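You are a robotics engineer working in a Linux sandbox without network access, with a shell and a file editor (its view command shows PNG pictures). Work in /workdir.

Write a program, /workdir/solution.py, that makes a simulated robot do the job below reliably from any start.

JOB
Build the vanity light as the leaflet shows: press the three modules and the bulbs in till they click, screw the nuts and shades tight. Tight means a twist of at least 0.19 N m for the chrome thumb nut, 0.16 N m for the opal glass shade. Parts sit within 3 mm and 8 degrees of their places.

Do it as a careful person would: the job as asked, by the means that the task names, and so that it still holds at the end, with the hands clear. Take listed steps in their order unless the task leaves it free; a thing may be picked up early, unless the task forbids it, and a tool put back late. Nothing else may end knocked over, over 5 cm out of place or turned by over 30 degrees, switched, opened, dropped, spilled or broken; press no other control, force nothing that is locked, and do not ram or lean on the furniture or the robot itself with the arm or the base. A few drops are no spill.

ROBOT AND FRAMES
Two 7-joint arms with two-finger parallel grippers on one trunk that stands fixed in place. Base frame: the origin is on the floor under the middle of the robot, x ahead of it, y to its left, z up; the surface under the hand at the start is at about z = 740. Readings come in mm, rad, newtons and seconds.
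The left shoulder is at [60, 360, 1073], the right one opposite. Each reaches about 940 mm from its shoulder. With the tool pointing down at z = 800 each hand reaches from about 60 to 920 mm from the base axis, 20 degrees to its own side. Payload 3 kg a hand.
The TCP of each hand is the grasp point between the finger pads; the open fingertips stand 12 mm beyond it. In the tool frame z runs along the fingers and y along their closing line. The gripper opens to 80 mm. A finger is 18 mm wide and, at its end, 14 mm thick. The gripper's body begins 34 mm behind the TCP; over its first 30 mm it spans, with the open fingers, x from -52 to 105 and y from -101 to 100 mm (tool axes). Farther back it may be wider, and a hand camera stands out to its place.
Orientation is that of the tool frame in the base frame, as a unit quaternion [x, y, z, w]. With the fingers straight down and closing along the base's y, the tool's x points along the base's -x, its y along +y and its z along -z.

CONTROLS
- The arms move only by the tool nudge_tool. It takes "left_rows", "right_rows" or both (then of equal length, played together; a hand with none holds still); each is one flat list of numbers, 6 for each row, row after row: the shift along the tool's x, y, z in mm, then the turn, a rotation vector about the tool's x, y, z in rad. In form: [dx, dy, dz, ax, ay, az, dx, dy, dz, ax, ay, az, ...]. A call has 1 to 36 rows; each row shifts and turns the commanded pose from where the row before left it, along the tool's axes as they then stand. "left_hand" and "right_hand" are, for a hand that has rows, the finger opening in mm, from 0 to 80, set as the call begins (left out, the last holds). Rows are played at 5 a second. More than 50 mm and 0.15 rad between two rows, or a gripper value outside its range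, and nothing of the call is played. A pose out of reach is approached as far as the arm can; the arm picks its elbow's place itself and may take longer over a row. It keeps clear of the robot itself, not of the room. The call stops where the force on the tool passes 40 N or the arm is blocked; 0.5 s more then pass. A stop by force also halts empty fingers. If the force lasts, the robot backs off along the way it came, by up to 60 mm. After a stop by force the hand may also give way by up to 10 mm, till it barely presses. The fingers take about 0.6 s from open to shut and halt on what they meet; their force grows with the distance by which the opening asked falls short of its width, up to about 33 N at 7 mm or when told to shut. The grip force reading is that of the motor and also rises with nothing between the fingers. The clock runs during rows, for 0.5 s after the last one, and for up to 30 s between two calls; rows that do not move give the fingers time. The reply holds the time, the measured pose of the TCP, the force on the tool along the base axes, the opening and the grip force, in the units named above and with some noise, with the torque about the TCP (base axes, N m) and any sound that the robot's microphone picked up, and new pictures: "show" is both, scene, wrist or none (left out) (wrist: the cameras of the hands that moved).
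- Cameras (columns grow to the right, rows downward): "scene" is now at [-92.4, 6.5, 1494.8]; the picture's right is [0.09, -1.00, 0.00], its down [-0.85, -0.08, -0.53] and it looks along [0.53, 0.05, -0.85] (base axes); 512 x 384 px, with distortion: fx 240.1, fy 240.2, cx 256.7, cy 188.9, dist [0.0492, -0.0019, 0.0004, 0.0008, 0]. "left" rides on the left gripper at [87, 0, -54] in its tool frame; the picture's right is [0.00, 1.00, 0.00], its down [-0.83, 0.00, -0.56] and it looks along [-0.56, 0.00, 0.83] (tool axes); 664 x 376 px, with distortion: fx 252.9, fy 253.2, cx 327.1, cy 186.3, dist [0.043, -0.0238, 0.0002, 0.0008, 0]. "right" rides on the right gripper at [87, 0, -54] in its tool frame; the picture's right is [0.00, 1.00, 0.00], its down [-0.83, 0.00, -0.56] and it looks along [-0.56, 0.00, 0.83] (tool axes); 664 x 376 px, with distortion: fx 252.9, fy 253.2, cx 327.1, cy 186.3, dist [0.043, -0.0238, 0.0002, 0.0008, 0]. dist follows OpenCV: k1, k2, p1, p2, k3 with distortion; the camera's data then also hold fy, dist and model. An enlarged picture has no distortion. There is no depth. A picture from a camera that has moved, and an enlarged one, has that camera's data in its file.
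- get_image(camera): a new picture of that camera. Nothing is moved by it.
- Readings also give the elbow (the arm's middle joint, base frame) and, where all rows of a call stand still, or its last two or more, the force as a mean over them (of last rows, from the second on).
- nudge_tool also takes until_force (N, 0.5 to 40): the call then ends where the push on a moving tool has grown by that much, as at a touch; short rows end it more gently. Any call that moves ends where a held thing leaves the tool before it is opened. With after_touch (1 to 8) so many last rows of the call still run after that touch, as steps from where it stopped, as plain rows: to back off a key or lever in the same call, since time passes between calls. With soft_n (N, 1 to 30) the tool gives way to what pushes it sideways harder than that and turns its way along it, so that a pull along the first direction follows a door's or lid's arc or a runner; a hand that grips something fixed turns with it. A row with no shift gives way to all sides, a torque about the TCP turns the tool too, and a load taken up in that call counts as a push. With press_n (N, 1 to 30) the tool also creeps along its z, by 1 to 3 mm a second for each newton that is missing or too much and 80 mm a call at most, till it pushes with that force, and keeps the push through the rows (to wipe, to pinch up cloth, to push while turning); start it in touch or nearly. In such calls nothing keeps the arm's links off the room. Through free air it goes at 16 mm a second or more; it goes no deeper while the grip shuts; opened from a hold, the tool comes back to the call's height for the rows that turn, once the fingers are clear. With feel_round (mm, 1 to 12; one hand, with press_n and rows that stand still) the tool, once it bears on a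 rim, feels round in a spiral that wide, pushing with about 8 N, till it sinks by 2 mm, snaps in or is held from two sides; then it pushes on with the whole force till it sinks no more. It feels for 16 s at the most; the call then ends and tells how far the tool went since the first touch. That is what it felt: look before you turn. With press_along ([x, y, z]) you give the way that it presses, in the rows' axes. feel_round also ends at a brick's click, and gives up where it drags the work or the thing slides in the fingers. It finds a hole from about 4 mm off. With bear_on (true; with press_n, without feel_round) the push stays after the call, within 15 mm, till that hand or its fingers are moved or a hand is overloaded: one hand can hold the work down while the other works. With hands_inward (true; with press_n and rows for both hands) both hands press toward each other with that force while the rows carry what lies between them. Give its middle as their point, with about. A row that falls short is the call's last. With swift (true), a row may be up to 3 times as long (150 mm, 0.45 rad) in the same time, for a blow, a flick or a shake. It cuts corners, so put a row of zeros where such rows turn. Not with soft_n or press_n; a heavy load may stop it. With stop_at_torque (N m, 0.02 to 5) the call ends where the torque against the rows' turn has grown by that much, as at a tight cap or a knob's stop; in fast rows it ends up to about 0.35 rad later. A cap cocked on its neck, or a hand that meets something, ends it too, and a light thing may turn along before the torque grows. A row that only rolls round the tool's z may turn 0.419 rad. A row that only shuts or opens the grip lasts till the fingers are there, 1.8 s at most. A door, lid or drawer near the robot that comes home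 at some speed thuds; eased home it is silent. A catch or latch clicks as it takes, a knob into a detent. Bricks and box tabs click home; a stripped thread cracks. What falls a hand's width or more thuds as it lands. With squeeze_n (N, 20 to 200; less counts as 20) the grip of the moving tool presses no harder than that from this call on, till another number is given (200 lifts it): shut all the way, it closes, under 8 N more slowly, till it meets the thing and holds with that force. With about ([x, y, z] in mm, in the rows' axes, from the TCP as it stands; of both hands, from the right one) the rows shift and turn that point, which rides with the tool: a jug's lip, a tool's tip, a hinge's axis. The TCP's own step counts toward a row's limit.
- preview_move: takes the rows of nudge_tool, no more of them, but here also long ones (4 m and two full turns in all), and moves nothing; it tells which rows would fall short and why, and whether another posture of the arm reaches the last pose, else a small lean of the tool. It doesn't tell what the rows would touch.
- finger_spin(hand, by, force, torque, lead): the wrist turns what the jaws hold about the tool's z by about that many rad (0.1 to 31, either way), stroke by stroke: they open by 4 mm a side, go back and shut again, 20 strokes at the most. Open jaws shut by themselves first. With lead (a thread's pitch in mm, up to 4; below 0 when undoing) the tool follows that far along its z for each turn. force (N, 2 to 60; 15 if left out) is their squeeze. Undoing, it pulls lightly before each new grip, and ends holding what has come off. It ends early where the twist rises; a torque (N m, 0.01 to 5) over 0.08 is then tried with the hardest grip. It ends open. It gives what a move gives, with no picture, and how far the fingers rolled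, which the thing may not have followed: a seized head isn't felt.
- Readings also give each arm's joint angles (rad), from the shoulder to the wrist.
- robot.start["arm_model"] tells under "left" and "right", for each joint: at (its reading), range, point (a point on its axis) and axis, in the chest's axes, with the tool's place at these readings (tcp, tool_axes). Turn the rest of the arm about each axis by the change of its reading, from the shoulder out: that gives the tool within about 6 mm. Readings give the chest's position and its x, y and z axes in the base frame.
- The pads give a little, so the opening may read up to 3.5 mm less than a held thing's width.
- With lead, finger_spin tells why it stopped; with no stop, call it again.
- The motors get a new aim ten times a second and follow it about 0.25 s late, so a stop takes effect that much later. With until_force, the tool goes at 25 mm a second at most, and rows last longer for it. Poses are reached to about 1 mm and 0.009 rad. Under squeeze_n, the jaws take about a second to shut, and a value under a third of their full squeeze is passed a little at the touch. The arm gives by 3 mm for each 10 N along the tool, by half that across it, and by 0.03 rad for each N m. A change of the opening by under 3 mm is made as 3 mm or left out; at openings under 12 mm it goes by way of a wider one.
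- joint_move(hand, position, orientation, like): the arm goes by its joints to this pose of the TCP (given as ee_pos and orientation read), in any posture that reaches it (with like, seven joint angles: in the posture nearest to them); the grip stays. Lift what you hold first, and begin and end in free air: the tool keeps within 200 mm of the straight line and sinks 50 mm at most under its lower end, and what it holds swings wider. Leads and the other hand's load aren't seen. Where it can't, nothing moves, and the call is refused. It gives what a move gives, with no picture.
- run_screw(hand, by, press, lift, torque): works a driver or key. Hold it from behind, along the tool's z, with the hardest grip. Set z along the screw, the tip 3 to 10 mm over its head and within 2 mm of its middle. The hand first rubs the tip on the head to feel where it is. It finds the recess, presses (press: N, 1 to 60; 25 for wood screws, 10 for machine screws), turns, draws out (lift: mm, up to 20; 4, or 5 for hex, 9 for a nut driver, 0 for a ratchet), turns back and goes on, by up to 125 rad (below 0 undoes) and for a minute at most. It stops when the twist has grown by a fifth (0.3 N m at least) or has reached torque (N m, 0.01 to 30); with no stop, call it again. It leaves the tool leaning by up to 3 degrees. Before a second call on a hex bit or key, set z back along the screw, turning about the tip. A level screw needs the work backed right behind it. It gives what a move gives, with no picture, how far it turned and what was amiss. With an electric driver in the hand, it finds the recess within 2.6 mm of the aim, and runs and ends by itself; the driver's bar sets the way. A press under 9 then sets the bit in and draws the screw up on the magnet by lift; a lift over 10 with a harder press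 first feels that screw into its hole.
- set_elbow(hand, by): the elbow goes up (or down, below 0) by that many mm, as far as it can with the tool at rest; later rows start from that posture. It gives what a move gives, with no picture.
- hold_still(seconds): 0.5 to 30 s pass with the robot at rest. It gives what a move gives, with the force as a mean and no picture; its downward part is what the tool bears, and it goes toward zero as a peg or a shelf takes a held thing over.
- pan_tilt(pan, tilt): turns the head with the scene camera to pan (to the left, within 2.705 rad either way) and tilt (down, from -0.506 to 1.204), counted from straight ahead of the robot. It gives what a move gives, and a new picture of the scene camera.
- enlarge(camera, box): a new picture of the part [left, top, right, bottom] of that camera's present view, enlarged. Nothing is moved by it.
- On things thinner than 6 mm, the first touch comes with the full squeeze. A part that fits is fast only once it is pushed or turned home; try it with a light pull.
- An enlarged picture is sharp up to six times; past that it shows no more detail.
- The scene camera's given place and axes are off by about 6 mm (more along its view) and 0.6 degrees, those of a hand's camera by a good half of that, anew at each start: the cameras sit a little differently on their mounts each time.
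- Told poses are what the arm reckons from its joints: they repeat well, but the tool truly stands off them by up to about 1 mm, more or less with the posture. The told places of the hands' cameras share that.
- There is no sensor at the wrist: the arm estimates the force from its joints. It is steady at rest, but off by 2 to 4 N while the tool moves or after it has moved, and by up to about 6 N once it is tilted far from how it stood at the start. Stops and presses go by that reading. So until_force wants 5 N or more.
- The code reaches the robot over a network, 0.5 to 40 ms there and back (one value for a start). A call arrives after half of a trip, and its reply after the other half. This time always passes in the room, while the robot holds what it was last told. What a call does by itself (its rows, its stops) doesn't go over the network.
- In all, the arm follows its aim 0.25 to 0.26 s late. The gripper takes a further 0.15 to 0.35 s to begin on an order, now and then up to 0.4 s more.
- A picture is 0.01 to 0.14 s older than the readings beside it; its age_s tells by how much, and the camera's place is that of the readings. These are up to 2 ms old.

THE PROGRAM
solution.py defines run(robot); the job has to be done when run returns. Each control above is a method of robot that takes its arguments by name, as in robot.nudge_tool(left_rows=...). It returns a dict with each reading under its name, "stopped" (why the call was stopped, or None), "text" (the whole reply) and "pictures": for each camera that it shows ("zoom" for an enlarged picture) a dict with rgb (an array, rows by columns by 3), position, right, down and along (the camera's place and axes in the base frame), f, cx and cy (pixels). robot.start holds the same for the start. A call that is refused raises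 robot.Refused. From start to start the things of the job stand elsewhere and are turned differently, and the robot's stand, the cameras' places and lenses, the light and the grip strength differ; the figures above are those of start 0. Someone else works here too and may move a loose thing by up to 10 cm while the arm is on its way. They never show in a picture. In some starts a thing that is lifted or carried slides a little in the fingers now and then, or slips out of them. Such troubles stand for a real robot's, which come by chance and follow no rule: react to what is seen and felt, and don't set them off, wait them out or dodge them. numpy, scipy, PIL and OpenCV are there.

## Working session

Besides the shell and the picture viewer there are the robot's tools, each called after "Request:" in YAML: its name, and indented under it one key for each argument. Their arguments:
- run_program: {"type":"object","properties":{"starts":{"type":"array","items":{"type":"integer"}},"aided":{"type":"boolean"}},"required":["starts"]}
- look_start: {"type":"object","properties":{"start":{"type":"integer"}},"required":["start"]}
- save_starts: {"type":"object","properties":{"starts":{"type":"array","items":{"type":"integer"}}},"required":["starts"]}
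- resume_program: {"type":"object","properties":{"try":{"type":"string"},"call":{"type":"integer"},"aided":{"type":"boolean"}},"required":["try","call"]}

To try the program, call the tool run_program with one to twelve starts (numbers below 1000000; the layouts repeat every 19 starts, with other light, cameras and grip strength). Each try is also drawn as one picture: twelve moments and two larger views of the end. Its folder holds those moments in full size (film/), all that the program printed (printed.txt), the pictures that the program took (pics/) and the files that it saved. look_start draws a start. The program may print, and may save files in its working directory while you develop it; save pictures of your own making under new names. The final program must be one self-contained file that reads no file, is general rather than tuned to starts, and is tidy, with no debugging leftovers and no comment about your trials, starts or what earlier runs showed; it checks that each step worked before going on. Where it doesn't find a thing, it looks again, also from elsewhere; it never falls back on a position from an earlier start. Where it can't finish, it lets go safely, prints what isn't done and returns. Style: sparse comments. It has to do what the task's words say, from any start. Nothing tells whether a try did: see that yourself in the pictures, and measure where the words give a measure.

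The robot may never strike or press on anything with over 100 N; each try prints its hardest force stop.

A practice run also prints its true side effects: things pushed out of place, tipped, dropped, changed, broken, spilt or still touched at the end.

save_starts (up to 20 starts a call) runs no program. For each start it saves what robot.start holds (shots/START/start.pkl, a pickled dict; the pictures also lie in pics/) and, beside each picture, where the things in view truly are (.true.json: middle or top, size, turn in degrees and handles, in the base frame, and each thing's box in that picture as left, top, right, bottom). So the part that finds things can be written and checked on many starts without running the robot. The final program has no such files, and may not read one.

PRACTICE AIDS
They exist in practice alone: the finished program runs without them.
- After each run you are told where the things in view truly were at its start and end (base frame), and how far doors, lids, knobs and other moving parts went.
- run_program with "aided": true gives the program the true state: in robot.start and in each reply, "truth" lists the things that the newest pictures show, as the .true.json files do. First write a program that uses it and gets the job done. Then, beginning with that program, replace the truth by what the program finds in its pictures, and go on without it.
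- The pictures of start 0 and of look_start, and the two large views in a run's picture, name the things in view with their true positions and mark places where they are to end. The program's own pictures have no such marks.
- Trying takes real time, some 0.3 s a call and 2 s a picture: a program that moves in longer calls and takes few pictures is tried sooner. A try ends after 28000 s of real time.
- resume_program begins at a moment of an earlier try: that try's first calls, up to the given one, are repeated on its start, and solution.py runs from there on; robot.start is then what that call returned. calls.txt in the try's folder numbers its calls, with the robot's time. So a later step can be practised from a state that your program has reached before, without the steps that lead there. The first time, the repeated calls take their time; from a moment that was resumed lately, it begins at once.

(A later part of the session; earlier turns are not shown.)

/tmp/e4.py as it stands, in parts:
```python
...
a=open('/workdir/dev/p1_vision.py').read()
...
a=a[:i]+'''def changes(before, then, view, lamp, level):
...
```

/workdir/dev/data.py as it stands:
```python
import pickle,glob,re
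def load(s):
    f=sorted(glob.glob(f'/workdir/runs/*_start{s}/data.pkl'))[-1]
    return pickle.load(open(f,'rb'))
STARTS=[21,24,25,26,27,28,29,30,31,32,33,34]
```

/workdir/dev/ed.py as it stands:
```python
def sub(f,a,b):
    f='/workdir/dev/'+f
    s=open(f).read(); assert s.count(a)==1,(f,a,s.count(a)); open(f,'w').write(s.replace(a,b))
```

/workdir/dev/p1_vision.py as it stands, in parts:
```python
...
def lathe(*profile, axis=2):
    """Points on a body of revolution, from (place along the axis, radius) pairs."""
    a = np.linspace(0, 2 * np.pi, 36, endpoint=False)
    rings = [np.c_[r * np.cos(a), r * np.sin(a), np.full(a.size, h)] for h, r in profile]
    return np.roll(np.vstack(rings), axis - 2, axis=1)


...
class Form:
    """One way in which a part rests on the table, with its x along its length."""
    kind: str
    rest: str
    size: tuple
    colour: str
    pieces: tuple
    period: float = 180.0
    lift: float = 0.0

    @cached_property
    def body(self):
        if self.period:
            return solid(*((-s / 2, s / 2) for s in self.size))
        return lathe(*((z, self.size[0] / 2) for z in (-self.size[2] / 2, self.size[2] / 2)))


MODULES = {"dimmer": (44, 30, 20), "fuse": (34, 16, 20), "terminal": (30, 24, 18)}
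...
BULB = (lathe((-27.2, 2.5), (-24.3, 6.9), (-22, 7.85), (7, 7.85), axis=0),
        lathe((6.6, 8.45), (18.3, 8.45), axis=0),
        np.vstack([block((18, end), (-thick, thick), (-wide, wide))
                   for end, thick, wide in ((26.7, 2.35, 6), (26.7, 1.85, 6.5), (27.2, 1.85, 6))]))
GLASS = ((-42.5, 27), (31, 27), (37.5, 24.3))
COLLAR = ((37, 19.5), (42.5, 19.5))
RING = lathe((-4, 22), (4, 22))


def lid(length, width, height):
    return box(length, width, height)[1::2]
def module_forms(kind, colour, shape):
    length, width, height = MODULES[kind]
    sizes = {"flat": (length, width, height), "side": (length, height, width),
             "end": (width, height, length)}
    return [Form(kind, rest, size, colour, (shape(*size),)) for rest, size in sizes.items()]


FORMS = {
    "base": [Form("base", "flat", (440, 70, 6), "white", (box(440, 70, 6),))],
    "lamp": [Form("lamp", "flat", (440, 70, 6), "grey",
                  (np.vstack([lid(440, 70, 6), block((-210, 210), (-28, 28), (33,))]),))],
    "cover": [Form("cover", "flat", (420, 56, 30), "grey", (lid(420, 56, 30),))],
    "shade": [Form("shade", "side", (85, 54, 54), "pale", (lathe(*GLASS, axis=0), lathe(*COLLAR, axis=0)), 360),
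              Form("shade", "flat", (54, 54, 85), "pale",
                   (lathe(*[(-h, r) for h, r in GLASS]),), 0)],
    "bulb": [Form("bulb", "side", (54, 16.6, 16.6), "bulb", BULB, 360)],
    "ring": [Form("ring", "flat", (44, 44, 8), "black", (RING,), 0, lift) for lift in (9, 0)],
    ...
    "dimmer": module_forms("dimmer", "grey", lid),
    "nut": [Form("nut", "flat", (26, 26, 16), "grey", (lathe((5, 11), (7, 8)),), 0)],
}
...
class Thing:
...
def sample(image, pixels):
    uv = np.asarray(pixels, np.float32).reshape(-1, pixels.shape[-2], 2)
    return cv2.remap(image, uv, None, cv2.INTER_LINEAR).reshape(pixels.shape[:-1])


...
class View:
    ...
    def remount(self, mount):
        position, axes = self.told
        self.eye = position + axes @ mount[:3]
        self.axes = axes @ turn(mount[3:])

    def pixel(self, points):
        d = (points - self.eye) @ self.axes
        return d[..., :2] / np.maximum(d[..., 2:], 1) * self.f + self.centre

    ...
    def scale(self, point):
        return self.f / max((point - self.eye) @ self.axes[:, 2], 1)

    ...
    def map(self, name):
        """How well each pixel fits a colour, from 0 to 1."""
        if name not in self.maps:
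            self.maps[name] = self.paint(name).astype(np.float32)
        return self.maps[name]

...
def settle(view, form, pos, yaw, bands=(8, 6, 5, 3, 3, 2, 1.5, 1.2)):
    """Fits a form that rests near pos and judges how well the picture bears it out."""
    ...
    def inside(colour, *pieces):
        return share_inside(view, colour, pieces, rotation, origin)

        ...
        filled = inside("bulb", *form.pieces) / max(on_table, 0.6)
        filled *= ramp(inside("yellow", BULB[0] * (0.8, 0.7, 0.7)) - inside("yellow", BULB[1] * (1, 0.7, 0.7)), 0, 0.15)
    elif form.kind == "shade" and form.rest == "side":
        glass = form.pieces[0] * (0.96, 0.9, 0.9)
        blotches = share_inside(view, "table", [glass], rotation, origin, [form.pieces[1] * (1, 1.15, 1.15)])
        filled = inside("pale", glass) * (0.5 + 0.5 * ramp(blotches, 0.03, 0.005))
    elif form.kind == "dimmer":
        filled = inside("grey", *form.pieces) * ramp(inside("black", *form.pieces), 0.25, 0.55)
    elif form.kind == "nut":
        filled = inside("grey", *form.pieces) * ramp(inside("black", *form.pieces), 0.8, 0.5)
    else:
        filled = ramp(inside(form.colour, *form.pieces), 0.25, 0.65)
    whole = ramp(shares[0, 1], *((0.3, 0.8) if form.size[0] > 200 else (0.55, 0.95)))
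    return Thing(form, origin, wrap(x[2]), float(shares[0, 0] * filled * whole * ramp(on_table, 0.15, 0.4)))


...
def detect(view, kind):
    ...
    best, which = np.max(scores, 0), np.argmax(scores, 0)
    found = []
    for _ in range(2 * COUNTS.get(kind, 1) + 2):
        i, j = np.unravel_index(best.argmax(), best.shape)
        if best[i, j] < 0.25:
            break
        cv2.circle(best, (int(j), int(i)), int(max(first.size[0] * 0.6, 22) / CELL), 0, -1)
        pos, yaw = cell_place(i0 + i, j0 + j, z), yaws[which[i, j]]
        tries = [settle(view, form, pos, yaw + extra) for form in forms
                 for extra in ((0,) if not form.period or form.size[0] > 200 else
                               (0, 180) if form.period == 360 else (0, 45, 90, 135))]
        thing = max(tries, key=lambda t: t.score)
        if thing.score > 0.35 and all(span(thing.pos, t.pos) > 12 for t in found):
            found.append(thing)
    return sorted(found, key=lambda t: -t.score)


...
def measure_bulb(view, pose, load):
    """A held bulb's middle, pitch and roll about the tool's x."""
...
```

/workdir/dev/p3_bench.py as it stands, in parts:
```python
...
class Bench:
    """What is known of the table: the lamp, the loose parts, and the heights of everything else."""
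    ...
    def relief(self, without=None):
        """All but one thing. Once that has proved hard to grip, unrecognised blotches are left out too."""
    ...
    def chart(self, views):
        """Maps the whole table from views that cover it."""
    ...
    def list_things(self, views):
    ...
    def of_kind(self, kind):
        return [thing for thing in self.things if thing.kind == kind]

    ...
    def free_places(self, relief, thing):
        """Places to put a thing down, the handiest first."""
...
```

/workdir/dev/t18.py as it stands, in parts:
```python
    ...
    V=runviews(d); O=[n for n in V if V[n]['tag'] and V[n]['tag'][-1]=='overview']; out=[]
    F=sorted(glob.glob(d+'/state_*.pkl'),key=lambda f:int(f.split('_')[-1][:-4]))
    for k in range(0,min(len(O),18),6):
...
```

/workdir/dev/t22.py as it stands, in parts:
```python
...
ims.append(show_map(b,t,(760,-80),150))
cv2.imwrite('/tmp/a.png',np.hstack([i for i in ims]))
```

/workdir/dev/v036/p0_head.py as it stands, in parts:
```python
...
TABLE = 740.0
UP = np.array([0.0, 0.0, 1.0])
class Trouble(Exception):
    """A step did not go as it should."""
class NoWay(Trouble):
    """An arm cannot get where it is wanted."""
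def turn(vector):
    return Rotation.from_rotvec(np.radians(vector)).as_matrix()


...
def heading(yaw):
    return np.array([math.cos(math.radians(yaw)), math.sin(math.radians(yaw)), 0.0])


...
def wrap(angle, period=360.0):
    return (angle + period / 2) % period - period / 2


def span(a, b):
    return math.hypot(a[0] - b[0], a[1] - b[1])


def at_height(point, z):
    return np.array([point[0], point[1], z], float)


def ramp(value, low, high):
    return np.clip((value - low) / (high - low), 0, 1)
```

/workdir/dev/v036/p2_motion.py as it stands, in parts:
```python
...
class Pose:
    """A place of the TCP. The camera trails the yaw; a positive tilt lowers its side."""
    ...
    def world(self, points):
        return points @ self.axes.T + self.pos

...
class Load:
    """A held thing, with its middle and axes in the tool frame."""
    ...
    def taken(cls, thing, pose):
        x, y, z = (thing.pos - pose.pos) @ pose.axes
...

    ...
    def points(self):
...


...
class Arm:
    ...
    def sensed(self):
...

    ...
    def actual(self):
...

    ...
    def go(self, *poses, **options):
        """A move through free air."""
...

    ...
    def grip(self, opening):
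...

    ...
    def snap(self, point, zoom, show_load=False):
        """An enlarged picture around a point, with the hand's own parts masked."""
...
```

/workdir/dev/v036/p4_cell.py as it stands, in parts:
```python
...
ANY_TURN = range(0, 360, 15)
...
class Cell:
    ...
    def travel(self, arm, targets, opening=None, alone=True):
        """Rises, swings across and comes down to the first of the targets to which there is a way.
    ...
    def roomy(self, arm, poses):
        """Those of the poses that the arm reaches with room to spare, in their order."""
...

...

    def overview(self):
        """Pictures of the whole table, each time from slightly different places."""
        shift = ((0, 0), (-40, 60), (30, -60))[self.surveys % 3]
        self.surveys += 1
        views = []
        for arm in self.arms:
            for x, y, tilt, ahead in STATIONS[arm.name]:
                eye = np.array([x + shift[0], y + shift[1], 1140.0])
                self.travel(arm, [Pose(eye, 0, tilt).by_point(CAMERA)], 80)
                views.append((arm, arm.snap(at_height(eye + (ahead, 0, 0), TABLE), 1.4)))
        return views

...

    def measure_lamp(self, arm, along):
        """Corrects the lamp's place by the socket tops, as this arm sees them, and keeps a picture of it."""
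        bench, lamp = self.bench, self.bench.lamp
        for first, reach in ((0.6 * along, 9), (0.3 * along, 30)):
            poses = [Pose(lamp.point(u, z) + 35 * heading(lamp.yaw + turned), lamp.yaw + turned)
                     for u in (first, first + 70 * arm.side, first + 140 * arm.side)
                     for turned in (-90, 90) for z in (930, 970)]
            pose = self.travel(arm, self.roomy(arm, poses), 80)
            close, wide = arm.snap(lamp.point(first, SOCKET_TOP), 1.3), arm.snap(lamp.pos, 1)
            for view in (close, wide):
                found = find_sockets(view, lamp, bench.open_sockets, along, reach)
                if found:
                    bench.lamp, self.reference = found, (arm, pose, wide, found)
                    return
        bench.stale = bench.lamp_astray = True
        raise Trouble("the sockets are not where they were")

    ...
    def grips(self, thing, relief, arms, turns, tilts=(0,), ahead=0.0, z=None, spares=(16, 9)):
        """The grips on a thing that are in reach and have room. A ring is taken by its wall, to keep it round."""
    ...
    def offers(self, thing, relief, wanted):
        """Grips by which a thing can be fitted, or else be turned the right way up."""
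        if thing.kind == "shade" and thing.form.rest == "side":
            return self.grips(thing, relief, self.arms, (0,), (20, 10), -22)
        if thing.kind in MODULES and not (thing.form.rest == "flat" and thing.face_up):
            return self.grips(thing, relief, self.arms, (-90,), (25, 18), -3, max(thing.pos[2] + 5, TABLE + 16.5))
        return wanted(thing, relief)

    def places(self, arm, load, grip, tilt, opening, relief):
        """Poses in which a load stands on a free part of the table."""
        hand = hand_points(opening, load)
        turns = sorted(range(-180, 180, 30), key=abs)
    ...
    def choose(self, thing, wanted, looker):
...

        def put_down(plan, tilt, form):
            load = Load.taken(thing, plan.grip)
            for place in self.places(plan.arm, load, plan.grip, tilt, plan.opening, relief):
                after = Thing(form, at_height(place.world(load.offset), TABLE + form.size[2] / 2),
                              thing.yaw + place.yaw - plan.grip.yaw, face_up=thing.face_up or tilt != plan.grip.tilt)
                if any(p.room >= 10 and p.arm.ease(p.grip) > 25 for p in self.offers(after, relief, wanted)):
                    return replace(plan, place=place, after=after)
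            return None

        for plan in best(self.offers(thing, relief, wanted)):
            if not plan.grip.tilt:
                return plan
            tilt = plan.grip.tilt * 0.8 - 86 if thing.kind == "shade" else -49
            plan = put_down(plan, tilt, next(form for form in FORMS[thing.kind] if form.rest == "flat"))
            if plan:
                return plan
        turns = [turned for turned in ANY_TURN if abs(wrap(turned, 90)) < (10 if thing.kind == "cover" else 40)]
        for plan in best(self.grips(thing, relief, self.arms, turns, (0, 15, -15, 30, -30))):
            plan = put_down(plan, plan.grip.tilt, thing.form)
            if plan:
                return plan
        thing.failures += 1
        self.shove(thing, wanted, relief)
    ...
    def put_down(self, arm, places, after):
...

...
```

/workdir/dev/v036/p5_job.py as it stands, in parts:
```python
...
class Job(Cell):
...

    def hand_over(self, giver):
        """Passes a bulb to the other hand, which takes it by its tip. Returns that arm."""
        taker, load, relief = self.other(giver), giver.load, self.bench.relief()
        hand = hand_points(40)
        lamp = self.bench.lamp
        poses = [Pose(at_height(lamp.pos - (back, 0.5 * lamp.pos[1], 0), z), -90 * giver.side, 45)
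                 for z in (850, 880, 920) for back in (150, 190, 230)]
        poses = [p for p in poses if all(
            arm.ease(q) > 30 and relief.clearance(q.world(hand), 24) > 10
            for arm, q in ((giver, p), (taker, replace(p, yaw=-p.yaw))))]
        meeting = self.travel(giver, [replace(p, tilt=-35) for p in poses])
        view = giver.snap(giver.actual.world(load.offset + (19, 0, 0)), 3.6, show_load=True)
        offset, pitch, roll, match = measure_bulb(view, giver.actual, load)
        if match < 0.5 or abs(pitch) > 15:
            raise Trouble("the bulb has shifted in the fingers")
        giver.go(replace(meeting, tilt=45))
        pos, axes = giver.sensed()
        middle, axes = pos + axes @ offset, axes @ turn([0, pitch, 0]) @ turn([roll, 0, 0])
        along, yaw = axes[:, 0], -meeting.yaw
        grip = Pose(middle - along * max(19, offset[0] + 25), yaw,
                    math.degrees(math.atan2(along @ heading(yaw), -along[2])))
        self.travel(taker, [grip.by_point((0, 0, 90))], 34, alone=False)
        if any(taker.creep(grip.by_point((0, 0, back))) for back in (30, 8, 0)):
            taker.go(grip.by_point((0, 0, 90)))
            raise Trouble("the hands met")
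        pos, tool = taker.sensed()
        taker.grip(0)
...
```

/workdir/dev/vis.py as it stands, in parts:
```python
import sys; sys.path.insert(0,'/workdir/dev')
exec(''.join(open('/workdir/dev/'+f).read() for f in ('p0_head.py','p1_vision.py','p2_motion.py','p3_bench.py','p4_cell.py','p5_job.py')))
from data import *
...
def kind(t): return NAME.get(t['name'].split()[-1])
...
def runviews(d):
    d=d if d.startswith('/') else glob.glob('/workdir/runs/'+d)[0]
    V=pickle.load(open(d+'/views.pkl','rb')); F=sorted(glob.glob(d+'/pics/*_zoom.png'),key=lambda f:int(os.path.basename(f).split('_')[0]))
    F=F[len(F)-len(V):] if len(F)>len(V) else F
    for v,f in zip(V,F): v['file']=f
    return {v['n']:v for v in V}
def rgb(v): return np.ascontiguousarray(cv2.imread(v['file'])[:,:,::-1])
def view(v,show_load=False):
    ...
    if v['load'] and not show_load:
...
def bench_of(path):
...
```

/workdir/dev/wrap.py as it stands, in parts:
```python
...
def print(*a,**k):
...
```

```bash
cd /workdir/dev; for s in 3 5 9 13; do echo == $s; grep -E "PRINT|picked" ../runs/037_start$s/log.txt | sed -E "s/'name.*'centre'//; s/'size.*'yaw'/ yaw/; s/'box.*//" | cut -c1-170; done; cat > t23.py <<'E'
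from vis import *
import sys
T=[]
for run in sys.argv[1:]:
  for n,q in runviews(run).items():
    if 'survey' in q['tag'] or 'measure_lamp' in q['tag']: continue
    v=view(q); im=rgb(q); u=min((t for t in q['truth'] if kind(t)=='nut'),key=lambda t:span(t['centre'],q['point']),default=None)
    if not u: continue
    c=np.array(u['centre']); r=int(26*v.scale(c)); t=cv2.resize(cv2.getRectSubPix(im,(2*r,2*r),tuple(map(float,v.pixel(c)))),(160,160),interpolation=cv2.INTER_CUBIC)
    cv2.putText(t,f"{run[9:]}:{n} t{u['tilt']}",(2,12),0,0.42,(255,255,0),1); T.append(t)
while len(T)%9: T.append(T[0]*0)
cv2.imwrite('/tmp/a.png',np.vstack([np.hstack(T[i:i+9]) for i in range(0,len(T),9)])[...,::-1])
E
python3 t23.py 037_start3 037_start5 037_start9
```

```text
== 3
[68 t107] picked nut gap 24.3 39.0 offset [ 1.7  0.  12.2]
[76 t120] PRINT expected [ 760.4 -319.8  753. ] 349.2693308713327
[80 t125] PRINT truth {: [754.0, -345.0, 748.0],  yaw: -104.0, 'tilt': 180, 'foot_top_z': [740.0, 756.0]}
[95 t140] PRINT truth {: [754.0, -345.0, 748.0],  yaw: -104.0, 'tilt': 180, 'foot_top_z': [740.0, 756.0]}
== 5
[67 t111] picked nut gap 24.5 42.0 offset [-0.2  0.  10.1]
[76 t125] PRINT expected [ 520.9 -320.6  753. ] 202.84704542527749
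[80 t130] PRINT truth {: [518.0, -303.0, 748.0],  yaw: 176.0, 'tilt': 180, 'foot_top_z': [740.0, 756.0]}
[95 t148] PRINT truth {: [518.0, -303.0, 748.0],  yaw: 176.0, 'tilt': 180, 'foot_top_z': [740.0, 756.0]}
[103 t159] picked nut gap 24.7 42.1 offset [ 0.5  0.  10. ]
[110 t172] PRINT expected [ 460.  -470.1  748. ] 292.8470454252775
[115 t178] PRINT truth {: [460.0, -466.0, 753.0],  yaw: -69.0, 'tilt': 90, 'foot_top_z': [738.0, 768.0]}
[127 t192] PRINT truth {: [460.0, -466.0, 753.0],  yaw: -69.0, 'tilt': 90, 'foot_top_z': [738.0, 768.0]}
[134 t203] picked nut gap 26.4 41.9 offset [-0.3  0.  10.1]
[141 t215] PRINT expected [ 459.  -469.8  753. ] 427.8470454252775
[145 t220] PRINT truth {: [464.0, -475.0, 748.0],  yaw: -123.0, 'tilt': 180, 'foot_top_z': [740.0, 756.0]}
[160 t235] PRINT truth {: [464.0, -475.0, 748.0],  yaw: -123.0, 'tilt': 180, 'foot_top_z': [740.0, 756.0]}
== 9
[64 t107] picked nut gap 24.8 32.4 offset [-0.1  0.   9.1]
[72 t121] PRINT expected [489.7 369.6 753. ] 230.21975762487233
[77 t127] PRINT truth {: [488.0, 373.0, 753.0],  yaw: -136.0, 'tilt': 90, 'foot_top_z': [735.0, 771.0]}
[93 t150] PRINT truth {: [488.0, 373.0, 753.0],  yaw: -136.0, 'tilt': 90, 'foot_top_z': [735.0, 771.0]}
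== 13
```

View /tmp/a.png

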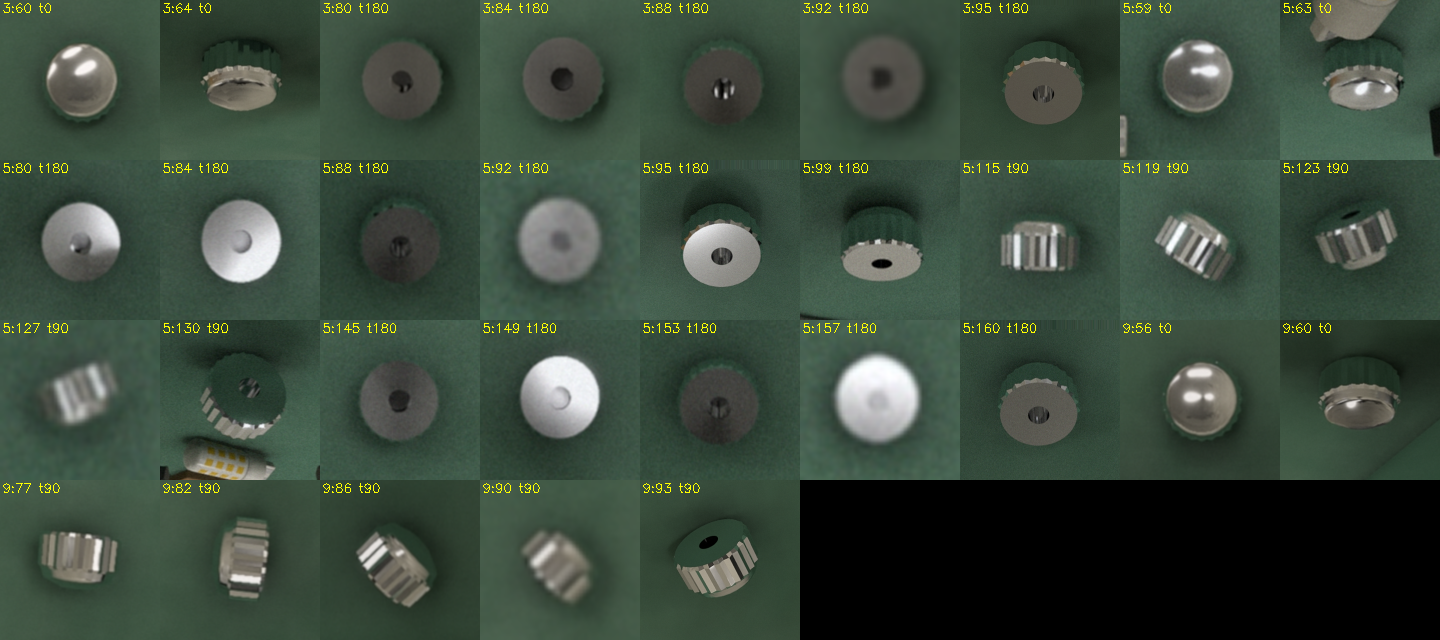

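```bash
cd /workdir/dev; python3 - <<'E'
from ed import sub
sub('p1_vision.py','''    lift: float = 0.0

''','''    lift: float = 0.0
    headings: tuple = (0,)

''')
sub('p1_vision.py','''    return [Form(kind, rest, size, colour, (shape(*size),)) for rest, size in sizes.items()]''',
'''    return [Form(kind, rest, size, colour, (shape(*size),), headings=(0, 45, 90, 135)) for rest, size in sizes.items()]''')
sub('p1_vision.py','''RING = lathe((-4, 22), (4, 22))
''','''RING = lathe((-4, 22), (4, 22))
NUT_RIM = [points[points[:, 2] > low] for points, low in ((lathe((-7.5, 13), (3.5, 13), axis=1), 5),
                                                          (lathe((3, 11), (7, 10), axis=1), 5.6))]
''')
sub('p1_vision.py','''    "shade": [Form("shade", "side", (85, 54, 54), "pale", (lathe(*GLASS, axis=0), lathe(*COLLAR, axis=0)), 360),
              Form("shade", "flat", (54, 54, 85), "pale",
                   (lathe(*[(-h, r) for h, r in GLASS]),), 0)],
    "bulb": [Form("bulb", "side", (54, 16.6, 16.6), "bulb", BULB, 360)],''','''    "shade": [Form("shade", "side", (85, 54, 54), "pale", (lathe(*GLASS, axis=0), lathe(*COLLAR, axis=0)),
                   headings=(0, 180)),
              Form("shade", "flat", (54, 54, 85), "pale", (lathe(*[(-h, r) for h, r in GLASS]),), 0)],
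    "bulb": [Form("bulb", "side", (54, 16.6, 16.6), "bulb", BULB, headings=(0, 180))],''')
sub('p1_vision.py','''    "nut": [Form("nut", "flat", (26, 26, 16), "grey", (lathe((5, 11), (7, 8)),), 0)],''',
'''    "nut": [Form("nut", "flat", (26, 26, 16), "grey", (lathe((5, 11), (7, 8)),), 0),
            Form("nut", "upturned", (26, 26, 16), "grey", (lathe((8, 12)),), 0),
            Form("nut", "side", (26, 16, 26), "grey", NUT_RIM, headings=range(0, 360, 45))],''')
sub('p1_vision.py','''        tries = [settle(view, form, pos, yaw + extra) for form in forms
                 for extra in ((0,) if not form.period or form.size[0] > 200 else
                               (0, 180) if form.period == 360 else (0, 45, 90, 135))]
''','''        tries = [settle(view, form, pos, yaw + extra) for form in forms for extra in form.headings]
''')
E
grep -n "period" p*.py | cut -c1-150
cat > t24.py <<'E'
from vis import *
import sys
def feats(v,t):
    a=np.linspace(0,2*np.pi,48,endpoint=False); c=at_height(t.pos,756)
    L=sample(v.light,v.pixel(c+np.array([np.c_[r*np.cos(a),r*np.sin(a),0*a] for r in np.arange(1.5,11,0.5)])))
    rad=np.abs(np.diff(L,axis=0)); 
    return np.median(rad[1:6].sum(0)), np.mean(rad[8:].sum(0))
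for pat in sys.argv[1:]:
 for run in sorted(glob.glob('/workdir/runs/'+pat)):
  for n,q in runviews(run).items():
    if 'survey' in q['tag'] or 'measure_lamp' in q['tag'] or 'pick' in q['tag']: continue
    u=min((t for t in q['truth'] if kind(t)=='nut'),key=lambda t:span(t['centre'],q['point']),default=None)
    if not u or span(u['centre'],q['point'])>30 or u['centre'][2]>760: continue
    v=view(q); c=np.array(u['centre']); B=[]
    for f in FORMS['nut']:
        B.append(sorted((settle(v,f,c+(1,1,0),h) for h in f.headings),key=lambda t:-t.score))
    s=B[2]; opp=max(t.score for t in s if abs(wrap(t.yaw-s[0].yaw))>90)
    k={0:0,180:1,90:2}.get(u['tilt'],0)
    print(run[14:],n,'tilt',u['tilt'],'sc',round(v.scale(c),1),np.array([b[0].score for b in B]),'err',(B[k][0].pos-c)[:2].round(1),np.array(feats(v,B[1][0])),*(('yaw',round(s[0].yaw),'opp',round(opp,2)) if k==2 else ()))
E
python3 t24.py '037*' '035*'
```

```text
p0_head.py:44:def wrap(angle, period=360.0):
p0_head.py:45:    return (angle + period / 2) % period - period / 2
p1_vision.py:31:    period: float = 180.0
p1_vision.py:37:        if self.period:
p1_vision.py:354:    out = np.maximum(u - length / 2, v - width / 2) if form.period else np.hypot(u, v) - length / 2
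p1_vision.py:373:    yaws = np.arange(0, 180, 3 if first.size[0] > 200 else 20) if first.period else [0]
p1_vision.py:506:            for yaw in range(0, 180, 3 if form.size[0] > 200 else 15) if form.period else [0]:
p4_cell.py:214:            yaw, skew = thing.yaw + turned, abs(wrap(turned, 90)) if thing.form.period else 0
p4_cell.py:404:        turns = [turned for turned in ANY_TURN if not thing.form.period or abs(wrap(turned, 180)) < 20]
037_start13 56 tilt 0 sc 2.8 [0.98 0.28 0.25] err [ 0.8 -0.6] [0.18 0.68]
037_start3 60 tilt 0 sc 2.7 [0.99 0.32 0.27] err [0.4 0.4] [0.09 0.64]
037_start3 80 tilt 180 sc 2.6 [0.39 0.97 0.48] err [0.7 0.5] [0.63 0.07]
037_start3 84 tilt 180 sc 2.7 [0.31 0.84 0.42] err [0.6 0.6] [0.98 0.09]
037_start3 88 tilt 180 sc 2.6 [0.35 0.76 0.34] err [0.7 0.7] [0.84 0.09]
037_start3 92 tilt 180 sc 0.9 [0.69 0.93 0.63] err [0.9 0.7] [0.5  0.04]
037_start3 95 tilt 180 sc 6.8 [0.41 0.65 0.59] err [0.7 1. ] [0.57 0.07]
037_start5 59 tilt 0 sc 2.7 [0.98 0.3  0.26] err [-1.1 -0.9] [0.13 0.71]
037_start5 80 tilt 180 sc 2.6 [0.37 0.91 0.41] err [-0.3 -0.2] [0.39 0.16]
037_start5 84 tilt 180 sc 2.7 [0.35 0.73 0.32] err [-0.5  0.1] [0.39 0.09]
037_start5 88 tilt 180 sc 2.6 [0.1  0.27 0.15] err [-0.3  0.1] [0.55 0.18]
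037_start5 92 tilt 180 sc 0.9 [0.49 0.85 0.59] err [-0.   0.2] [0.23 0.07]
037_start5 95 tilt 180 sc 6.8 [0.39 0.6  0.59] err [-0.4 -0.1] [1.23 0.13]
037_start5 115 tilt 90 sc 2.8 [0.19 0.12 0.65] err [-1.8 -0.2] [0.34 0.83] yaw -70 opp 0.44
037_start5 119 tilt 90 sc 2.8 [0.21 0.12 0.63] err [-1.7 -0.3] [0.31 0.86] yaw -71 opp 0.42
037_start5 123 tilt 90 sc 2.7 [0.22 0.25 0.45] err [-0.6 -0.5] [0.48 0.9 ] yaw -69 opp 0.26
037_start5 127 tilt 90 sc 0.9 [0.5  0.42 0.84] err [-1.1 -0.3] [0.11 0.5 ] yaw -67 opp 0.68
037_start5 145 tilt 180 sc 2.6 [0.38 0.97 0.44] err [-0.1 -0.4] [0.72 0.15]
037_start5 149 tilt 180 sc 2.6 [0.34 0.61 0.35] err [-0.  -0.7] [0.35 0.15]
037_start5 153 tilt 180 sc 2.6 [0.13 0.33 0.2 ] err [ 0.  -0.4] [0.56 0.18]
037_start5 157 tilt 180 sc 0.9 [0.45 0.63 0.55] err [-0.6  0.4] [0.09 0.13]
037_start5 160 tilt 180 sc 6.8 [0.43 0.67 0.6 ] err [-0.1 -0.6] [0.8  0.19]
037_start9 56 tilt 0 sc 2.7 [0.97 0.3  0.24] err [-0.2  0.6] [0.19 0.68]
037_start9 77 tilt 90 sc 2.7 [0.21 0.26 0.75] err [ 0.6 -0.1] [0.18 0.77] yaw 44 opp 0.49
037_start9 82 tilt 90 sc 2.7 [0.22 0.18 0.74] err [ 0.6 -0.4] [0.14 1.19] yaw 45 opp 0.52
037_start9 86 tilt 90 sc 2.6 [0.17 0.12 0.51] err [ 2.2 -1. ] [0.17 1.  ] yaw -137 opp 0.46
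037_start9 90 tilt 90 sc 0.9 [0.54 0.44 0.85] err [1.  0.1] [0.14 0.44] yaw 41 opp 0.66
037_start9 93 tilt 90 sc 6.9 [0.32 0.33 0.45] err [0.5 0.3] [0.26 1.59] yaw 46 opp 0.28
035_start47 261 tilt 0 sc 2.8 [0.97 0.28 0.23] err [-0.5 -0.6] [0.26 0.68]
035_start47 303 tilt 0 sc 2.9 [0.98 0.27 0.27] err [ 1.6 -0.3] [0.21 0.7 ]
035_start48 225 tilt 0 sc 2.9 [0.97 0.29 0.22] err [-0.   0.6] [0.12 0.6 ]
035_start48 253 tilt 0 sc 2.8 [0.96 0.28 0.23] err [-0.3 -0.4] [0.16 0.64]
035_start48 322 tilt 0 sc 2.9 [0.93 0.26 0.32] err [ 1.1 -0. ] [0.4  0.69]
035_start48 347 tilt 0 sc 2.8 [0.97 0.29 0.23] err [-1.   0.1] [0.2 0.7]
035_start49 243 tilt 0 sc 2.8 [0.98 0.24 0.24] err [-1.3 -1.8] [0.25 0.64]
035_start49 266 tilt 0 sc 2.8 [0.97 0.03 0.25] err [-0.4 -2. ] [0.15 0.61]
035_start49 318 tilt 0 sc 2.9 [0.97 0.3  0.23] err [-1.2  1. ] [0.13 0.73]
035_start50 243 tilt 0 sc 2.7 [0.97 0.3  0.24] err [-1.3 -0.4] [0.19 0.57]
035_start50 310 tilt 0 sc 2.7 [0.97 0.32 0.25] err [-1.1 -0.2] [0.19 0.76]
035_start51 253 tilt 0 sc 2.8 [0.97 0.3  0.25] err [-0.7  1.3] [0.19 0.78]
035_start51 301 tilt 0 sc 2.8 [0.98 0.29 0.23] err [0.5 0.9] [0.14 0.71]
035_start52 239 tilt 0 sc 2.8 [0.97 0.28 0.23] err [-0.1 -1.3] [0.2  0.77]
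035_start52 298 tilt 0 sc 2.8 [0.97 0.28 0.22] err [-0.4 -0.6] [0.16 0.62]
035_start53 263 tilt 0 sc 2.8 [0.98 0.28 0.28] err [ 0.7 -0.3] [0.23 0.62]
035_start53 325 tilt 0 sc 2.9 [0.98 0.27 0.23] err [ 1.2 -0.3] [0.15 0.83]
035_start54 217 tilt 0 sc 2.8 [0.97 0.3  0.24] err [0.8 0.4] [0.11 0.56]
035_start54 265 tilt 0 sc 2.9 [0.98 0.3  0.23] err [0.6 0.9] [0.17 0.59]
035_start55 227 tilt 0 sc 2.7 [0.97 0.27 0.23] err [ 0.6 -0.5] [0.15 0.58]
035_start55 291 tilt 0 sc 2.8 [0.96 0.27 0.23] err [-0.2 -0.6] [0.14 0.78]
035_start56 228 tilt 0 sc 2.8 [0.96 0.   0.21] err [ 1.5 -1.3] [0.32 0.69]
035_start56 295 tilt 0 sc 2.8 [0.96 0.29 0.22] err [-0.8 -0.6] [0.1 0.7]
035_start57 215 tilt 0 sc 2.9 [0.97 0.15 0.24] err [-1.  0.] [0.13 0.72]
035_start57 256 tilt 0 sc 2.9 [0.62 0.48 0.38] err [-1.4  0.8] [0.28 0.74]
035_start65 250 tilt 0 sc 2.8 [0.97 0.28 0.22] err [-0.6  0.7] [0.14 0.74]
035_start65 293 tilt 0 sc 2.8 [0.97 0.28 0.23] err [-0. -1.] [0.18 0.62]
```

```bash
cd /workdir/dev; python3 - <<'E'
from ed import sub
sub('p1_vision.py','''    elif form.kind == "nut":
        filled = inside("grey", *form.pieces) * ramp(inside("black", *form.pieces), 0.8, 0.5)''','''    elif form.kind == "nut":
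        filled = inside("grey", *form.pieces)
        filled *= max(ramp(inside("black", *form.pieces), 0.8, 0.5), 0.8 * (form.rest == "upturned"))''')
E
python3 t24.py '037*' | awk '$4==180'; python3 t24.py '02[4-9]*' '03[0-4]*' > /tmp/n.txt; wc -l /tmp/n.txt; python3 - <<'E'
import re
for l in open('/tmp/n.txt'):
    s=[float(x) for x in re.search(r'\[(.*?)\]',l)[1].split()]
    if s[0]-max(s[1:])<0.4: print(l.strip())
E
```

```text
037_start3 80 tilt 180 sc 2.6 [0.39 0.97 0.48] err [0.7 0.5] [0.63 0.07]
037_start3 84 tilt 180 sc 2.7 [0.31 0.84 0.42] err [0.6 0.6] [0.98 0.09]
037_start3 88 tilt 180 sc 2.6 [0.35 0.77 0.34] err [0.7 0.7] [0.84 0.09]
037_start3 92 tilt 180 sc 0.9 [0.69 0.93 0.63] err [0.9 0.7] [0.5  0.04]
037_start3 95 tilt 180 sc 6.8 [0.41 0.65 0.59] err [0.7 1. ] [0.57 0.07]
037_start5 80 tilt 180 sc 2.6 [0.37 0.91 0.41] err [-0.3 -0.2] [0.39 0.16]
037_start5 84 tilt 180 sc 2.7 [0.35 0.73 0.32] err [-0.5  0.1] [0.39 0.09]
037_start5 88 tilt 180 sc 2.6 [0.1  0.77 0.15] err [-0.3  0.1] [0.55 0.18]
037_start5 92 tilt 180 sc 0.9 [0.49 0.85 0.59] err [-0.   0.2] [0.23 0.07]
037_start5 95 tilt 180 sc 6.8 [0.39 0.6  0.59] err [-0.4 -0.1] [1.23 0.13]
037_start5 145 tilt 180 sc 2.6 [0.38 0.97 0.44] err [-0.1 -0.4] [0.72 0.15]
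037_start5 149 tilt 180 sc 2.6 [0.34 0.61 0.35] err [-0.  -0.7] [0.35 0.15]
037_start5 153 tilt 180 sc 2.6 [0.13 0.77 0.2 ] err [ 0.  -0.4] [0.56 0.18]
037_start5 157 tilt 180 sc 0.9 [0.45 0.63 0.55] err [-0.6  0.4] [0.09 0.13]
037_start5 160 tilt 180 sc 6.8 [0.43 0.67 0.6 ] err [-0.1 -0.6] [0.8  0.19]
62 /tmp/n.txt
024_start0 247 tilt 0 sc 2.8 [0.62 0.51 0.41] err [-0.7  0.5] [0.5  0.74]
027_start38 327 tilt 0 sc 2.8 [0.59 0.52 0.41] err [-0.3  1.7] [0.21 0.69]
```

```bash
cd /workdir/dev; python3 - <<'E'
from vis import *
T=[]
for run,n in (('024_start0',247),('027_start38',327),('035_start57',256),('035_start57',215)):
    q=runviews(run)[n]; v=view(q); im=rgb(q); c=q['point']; r=int(40*v.scale(c))
    a=cv2.getRectSubPix(im,(2*r,2*r),tuple(map(float,v.pixel(c)))); b=cv2.getRectSubPix(np.uint8(255*v.map('grey')),(2*r,2*r),tuple(map(float,v.pixel(c))))
    T.append(np.vstack([cv2.resize(a,(260,260)),cv2.resize(np.dstack([b]*3),(260,260))]))
cv2.imwrite('/tmp/a.png',np.hstack(T)[...,::-1])
E
```

```text
(no output)
```

View /tmp/a.png

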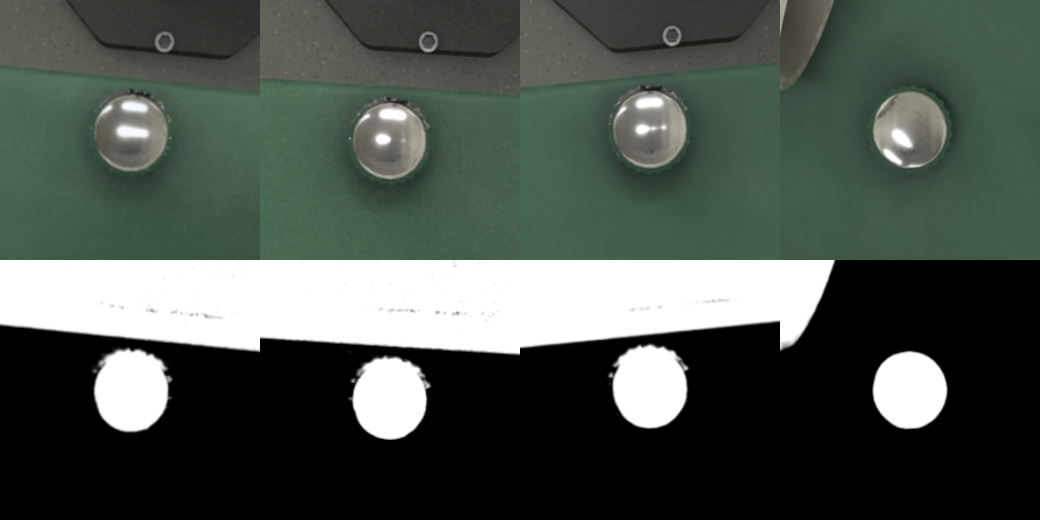

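```bash
cd /workdir/dev; python3 - <<'E'
from ed import sub
sub('p1_vision.py','''    elif form.kind == "nut":
        filled = inside("grey", *form.pieces)
        filled *= max(ramp(inside("black", *form.pieces), 0.8, 0.5), 0.8 * (form.rest == "upturned"))''','''    elif form.rest == "upturned":
        face = sample(view.light, view.pixel(np.array([lathe((8, r)) for r in range(5, 11)]) + origin))
        filled = inside("grey", *form.pieces) * ramp(np.ptp(face, axis=0).mean(), 0.45, 0.25)
    elif form.kind == "nut":
        filled = inside("grey", *form.pieces) * ramp(inside("black", *form.pieces), 0.8, 0.5)''')
sub('p4_cell.py','''        if thing.kind in MODULES and not (thing.form.rest == "flat" and thing.face_up):
            return self.grips(thing, relief, self.arms, (-90,), (25, 18), -3, max(thing.pos[2] + 5, TABLE + 16.5))
''','''        if thing.kind in MODULES and not (thing.form.rest == "flat" and thing.face_up):
            return self.grips(thing, relief, self.arms, (-90,), (25, 18), -3, max(thing.pos[2] + 5, TABLE + 16.5))
        if thing.kind == "nut" and thing.form.rest == "side":
            return self.grips(thing, relief, self.arms, (-90,), (25, 18, 10), -1, thing.pos[2] + 5)
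        if thing.form.rest == "upturned":
            return self.grips(thing, relief, self.arms, ANY_TURN, (28, 25), -4, TABLE + 16.5)
''')
sub('p4_cell.py','''        def put_down(plan, tilt, form):
            load = Load.taken(thing, plan.grip)
            for place in self.places(plan.arm, load, plan.grip, tilt, plan.opening, relief):
                after = Thing(form, at_height(place.world(load.offset), TABLE + form.size[2] / 2),
                              thing.yaw + place.yaw - plan.grip.yaw, face_up=thing.face_up or tilt != plan.grip.tilt)
''','''        def put_down(plan, tilt, form):
            load, tipped = Load.taken(thing, plan.grip), tilt != plan.grip.tilt
            for place in self.places(plan.arm, load, plan.grip, tilt, plan.opening, relief):
                after = Thing(form, at_height(place.world(load.offset), TABLE + form.size[2] / 2),
                              place.yaw + (90 if tipped else thing.yaw - plan.grip.yaw), face_up=tipped or thing.face_up)
''')
sub('p4_cell.py','''            tilt = plan.grip.tilt * 0.8 - 86 if thing.kind == "shade" else -49
            plan = put_down(plan, tilt, next(form for form in FORMS[thing.kind] if form.rest == "flat"))
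''','''            tilt = {"shade": plan.grip.tilt * 0.8 - 86, "nut": -52}.get(thing.kind, -49)
            rest = "side" if thing.form.rest == "upturned" else "flat"
            plan = put_down(plan, tilt, next(form for form in FORMS[thing.kind] if form.rest == rest))
''')
sub('p5_job.py','''    def hand_over(self, giver):
        """Passes a bulb to the other hand, which takes it by its tip. Returns that arm."""
''','''    def gauge(self, arm, near):
        """A held bulb's middle and axes in the tool frame, measured against a bare part of the table."""
        load = arm.load
        places = self.bench.free_places(self.bench.relief(), replace(load.thing, pos=near.pos))
        poses = (Pose(place + height * (UP - 0.2 * heading(near.yaw)), near.yaw, -35)
                 for place in places for height in (110, 150))
        self.travel(arm, self.roomy(arm, poses))
        view = arm.snap(arm.actual.world(load.offset + (19, 0, 0)), 3.6, show_load=True)
        offset, pitch, roll, match = measure_bulb(view, arm.actual, load)
        if match < 0.5 or abs(pitch) > 15:
            raise Trouble("the bulb has shifted in the fingers")
        return offset, turn([0, pitch, 0]) @ turn([roll, 0, 0])

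    def hand_over(self, giver):
        """Passes a bulb to the other hand, which takes it by its tip. Returns that arm."""
''')
sub('p5_job.py','''        meeting = self.travel(giver, [replace(p, tilt=-35) for p in poses])
        view = giver.snap(giver.actual.world(load.offset + (19, 0, 0)), 3.6, show_load=True)
        offset, pitch, roll, match = measure_bulb(view, giver.actual, load)
        if match < 0.5 or abs(pitch) > 15:
            raise Trouble("the bulb has shifted in the fingers")
        giver.go(replace(meeting, tilt=45))
        pos, axes = giver.sensed()
        middle, axes = pos + axes @ offset, axes @ turn([0, pitch, 0]) @ turn([roll, 0, 0])
''','''        if not poses:
            raise NoWay("the hands have no room to meet")
        offset, rotation = self.gauge(giver, poses[0])
        meeting = self.travel(giver, poses)
        pos, axes = giver.sensed()
        middle, axes = pos + axes @ offset, axes @ rotation
''')
E
python3 t24.py '037*' | awk '$4==180 || $4==90' | cut -c1-70; python3 t24.py '024_start0' '027_start38' '035_start5[67]' | cut -c1-70
cat > t25.py <<'E'
from vis import *
import sys,time
for pat in sys.argv[1:]:
 for run in sorted(glob.glob('/workdir/runs/'+pat)):
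  V=runviews(run); ns=[n for n,q in V.items() if 'overview' in q['tag']][:6]
  st=sorted(glob.glob(run+'/state_*.pkl'),key=lambda f:int(f.split('_')[-1][:-4]))[1]
  b0=bench_of(st); mounts={V[n]['hand']:V[n]['mount'] for n in V}
  vs=[]
  for n in ns: v=view(V[n]); v.remount(mounts[V[n]['hand']]); vs.append(v)
  b=Bench(); b.lamp=b0.lamp; b.chart(vs); t0=time.time(); b.list_things(vs)
  T={tuple(t['centre']) for n in ns for t in V[n]['truth'] if kind(t)=='nut'}
  print(run[14:],round(time.time()-t0),len(b.things),[(t.form.rest,round(t.score,2),round(min(span(t.pos,c) for c in T))) for t in b.of_kind('nut')],[t.form.lift for t in b.of_kind('ring')])
E
python3 t25.py '035*'
```

```text
037_start3 80 tilt 180 sc 2.6 [0.39 0.97 0.48] err [0.7 0.5] [0.63 0.0
037_start3 84 tilt 180 sc 2.7 [0.31 0.96 0.42] err [0.6 0.6] [0.98 0.0
037_start3 88 tilt 180 sc 2.6 [0.35 0.97 0.34] err [0.7 0.7] [0.84 0.0
037_start3 92 tilt 180 sc 0.9 [0.69 0.93 0.63] err [0.9 0.7] [0.5  0.0
037_start3 95 tilt 180 sc 6.8 [0.41 0.65 0.59] err [0.7 1. ] [0.57 0.0
037_start5 80 tilt 180 sc 2.6 [0.37 0.91 0.41] err [-0.3 -0.2] [0.39 0
037_start5 84 tilt 180 sc 2.7 [0.35 0.73 0.32] err [-0.5  0.1] [0.39 0
037_start5 88 tilt 180 sc 2.6 [0.1  0.96 0.15] err [-0.3  0.1] [0.55 0
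037_start5 92 tilt 180 sc 0.9 [0.49 0.85 0.59] err [-0.   0.2] [0.23 0
037_start5 95 tilt 180 sc 6.8 [0.39 0.6  0.59] err [-0.4 -0.1] [1.23 0
037_start5 115 tilt 90 sc 2.8 [0.19 0.   0.65] err [-1.8 -0.2] [0.34 0
037_start5 119 tilt 90 sc 2.8 [0.21 0.   0.63] err [-1.7 -0.3] [0.31 0
037_start5 123 tilt 90 sc 2.7 [0.22 0.   0.45] err [-0.6 -0.5] [0.48 0
037_start5 127 tilt 90 sc 0.9 [0.5  0.09 0.84] err [-1.1 -0.3] [0.11 0
037_start5 145 tilt 180 sc 2.6 [0.38 0.97 0.44] err [-0.1 -0.4] [0.72 
037_start5 149 tilt 180 sc 2.6 [0.34 0.61 0.35] err [-0.  -0.7] [0.35 
037_start5 153 tilt 180 sc 2.6 [0.13 0.96 0.2 ] err [ 0.  -0.4] [0.56 
037_start5 157 tilt 180 sc 0.9 [0.45 0.63 0.55] err [-0.6  0.4] [0.09 
037_start5 160 tilt 180 sc 6.8 [0.43 0.67 0.6 ] err [-0.1 -0.6] [0.8  
037_start9 77 tilt 90 sc 2.7 [0.21 0.   0.75] err [ 0.6 -0.1] [0.18 0.
037_start9 82 tilt 90 sc 2.7 [0.22 0.   0.74] err [ 0.6 -0.4] [0.14 1.
037_start9 86 tilt 90 sc 2.6 [0.17 0.   0.51] err [ 2.2 -1. ] [0.17 1.
037_start9 90 tilt 90 sc 0.9 [0.54 0.2  0.85] err [1.  0.1] [0.14 0.44
037_start9 93 tilt 90 sc 6.9 [0.32 0.   0.45] err [0.5 0.3] [0.26 1.59
024_start0 204 tilt 0 sc 2.9 [0.96 0.03 0.22] err [ 1.3 -0.9] [0.25 0.
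024_start0 247 tilt 0 sc 2.8 [0.62 0.15 0.41] err [-0.7  0.5] [0.5  0.
027_start38 284 tilt 0 sc 2.8 [0.97 0.06 0.24] err [-0.3  1. ] [0.11 0
027_start38 327 tilt 0 sc 2.8 [0.59 0.18 0.41] err [-0.3  1.7] [0.21 0
027_start38 386 tilt 0 sc 2.8 [0.97 0.07 0.23] err [0.6 1. ] [0.17 0.6
027_start38 418 tilt 0 sc 2.8 [0.97 0.1  0.24] err [0.3 1.4] [0.17 0.6
035_start56 228 tilt 0 sc 2.8 [0.96 0.   0.21] err [ 1.5 -1.3] [0.32 0
035_start56 295 tilt 0 sc 2.8 [0.96 0.06 0.22] err [-0.8 -0.6] [0.1 0.
035_start57 215 tilt 0 sc 2.9 [0.97 0.03 0.24] err [-1.  0.] [0.13 0.7
035_start57 256 tilt 0 sc 2.9 [0.62 0.17 0.38] err [-1.4  0.8] [0.28 0
035_start47 16 15 [('flat', 0.95, 1), ('flat', 0.93, 2)] [9, 9, 9]
035_start48 14 15 [('flat', 0.93, 1), ('flat', 0.8, 0)] [9, 9, 9]
035_start49 14 14 [('flat', 0.9, 2), ('upturned', 0.88, 3)] [9, 9, 9]
035_start50 15 14 [('flat', 0.95, 2), ('flat', 0.88, 2)] [9, 9, 9]
035_start51 15 14 [('flat', 0.94, 1), ('flat', 0.92, 1)] [9, 9, 9]
035_start52 15 15 [('flat', 0.94, 1), ('flat', 0.9, 3)] [9, 9, 9]
035_start53 14 15 [('flat', 0.95, 2), ('flat', 0.93, 1)] [9, 9, 9]
035_start54 14 14 [('flat', 0.96, 1), ('flat', 0.87, 1)] [9, 9, 9]
035_start55 14 15 [('flat', 0.96, 0), ('flat', 0.95, 0)] [9, 9, 9]
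035_start56 14 15 [('flat', 0.93, 3), ('flat', 0.81, 2)] [9, 9, 9]
035_start57 15 15 [('flat', 0.91, 1), ('flat', 0.87, 1)] [9, 9, 9]
035_start65 14 15 [('flat', 0.94, 3), ('flat', 0.88, 2)] [9, 9, 9]
```

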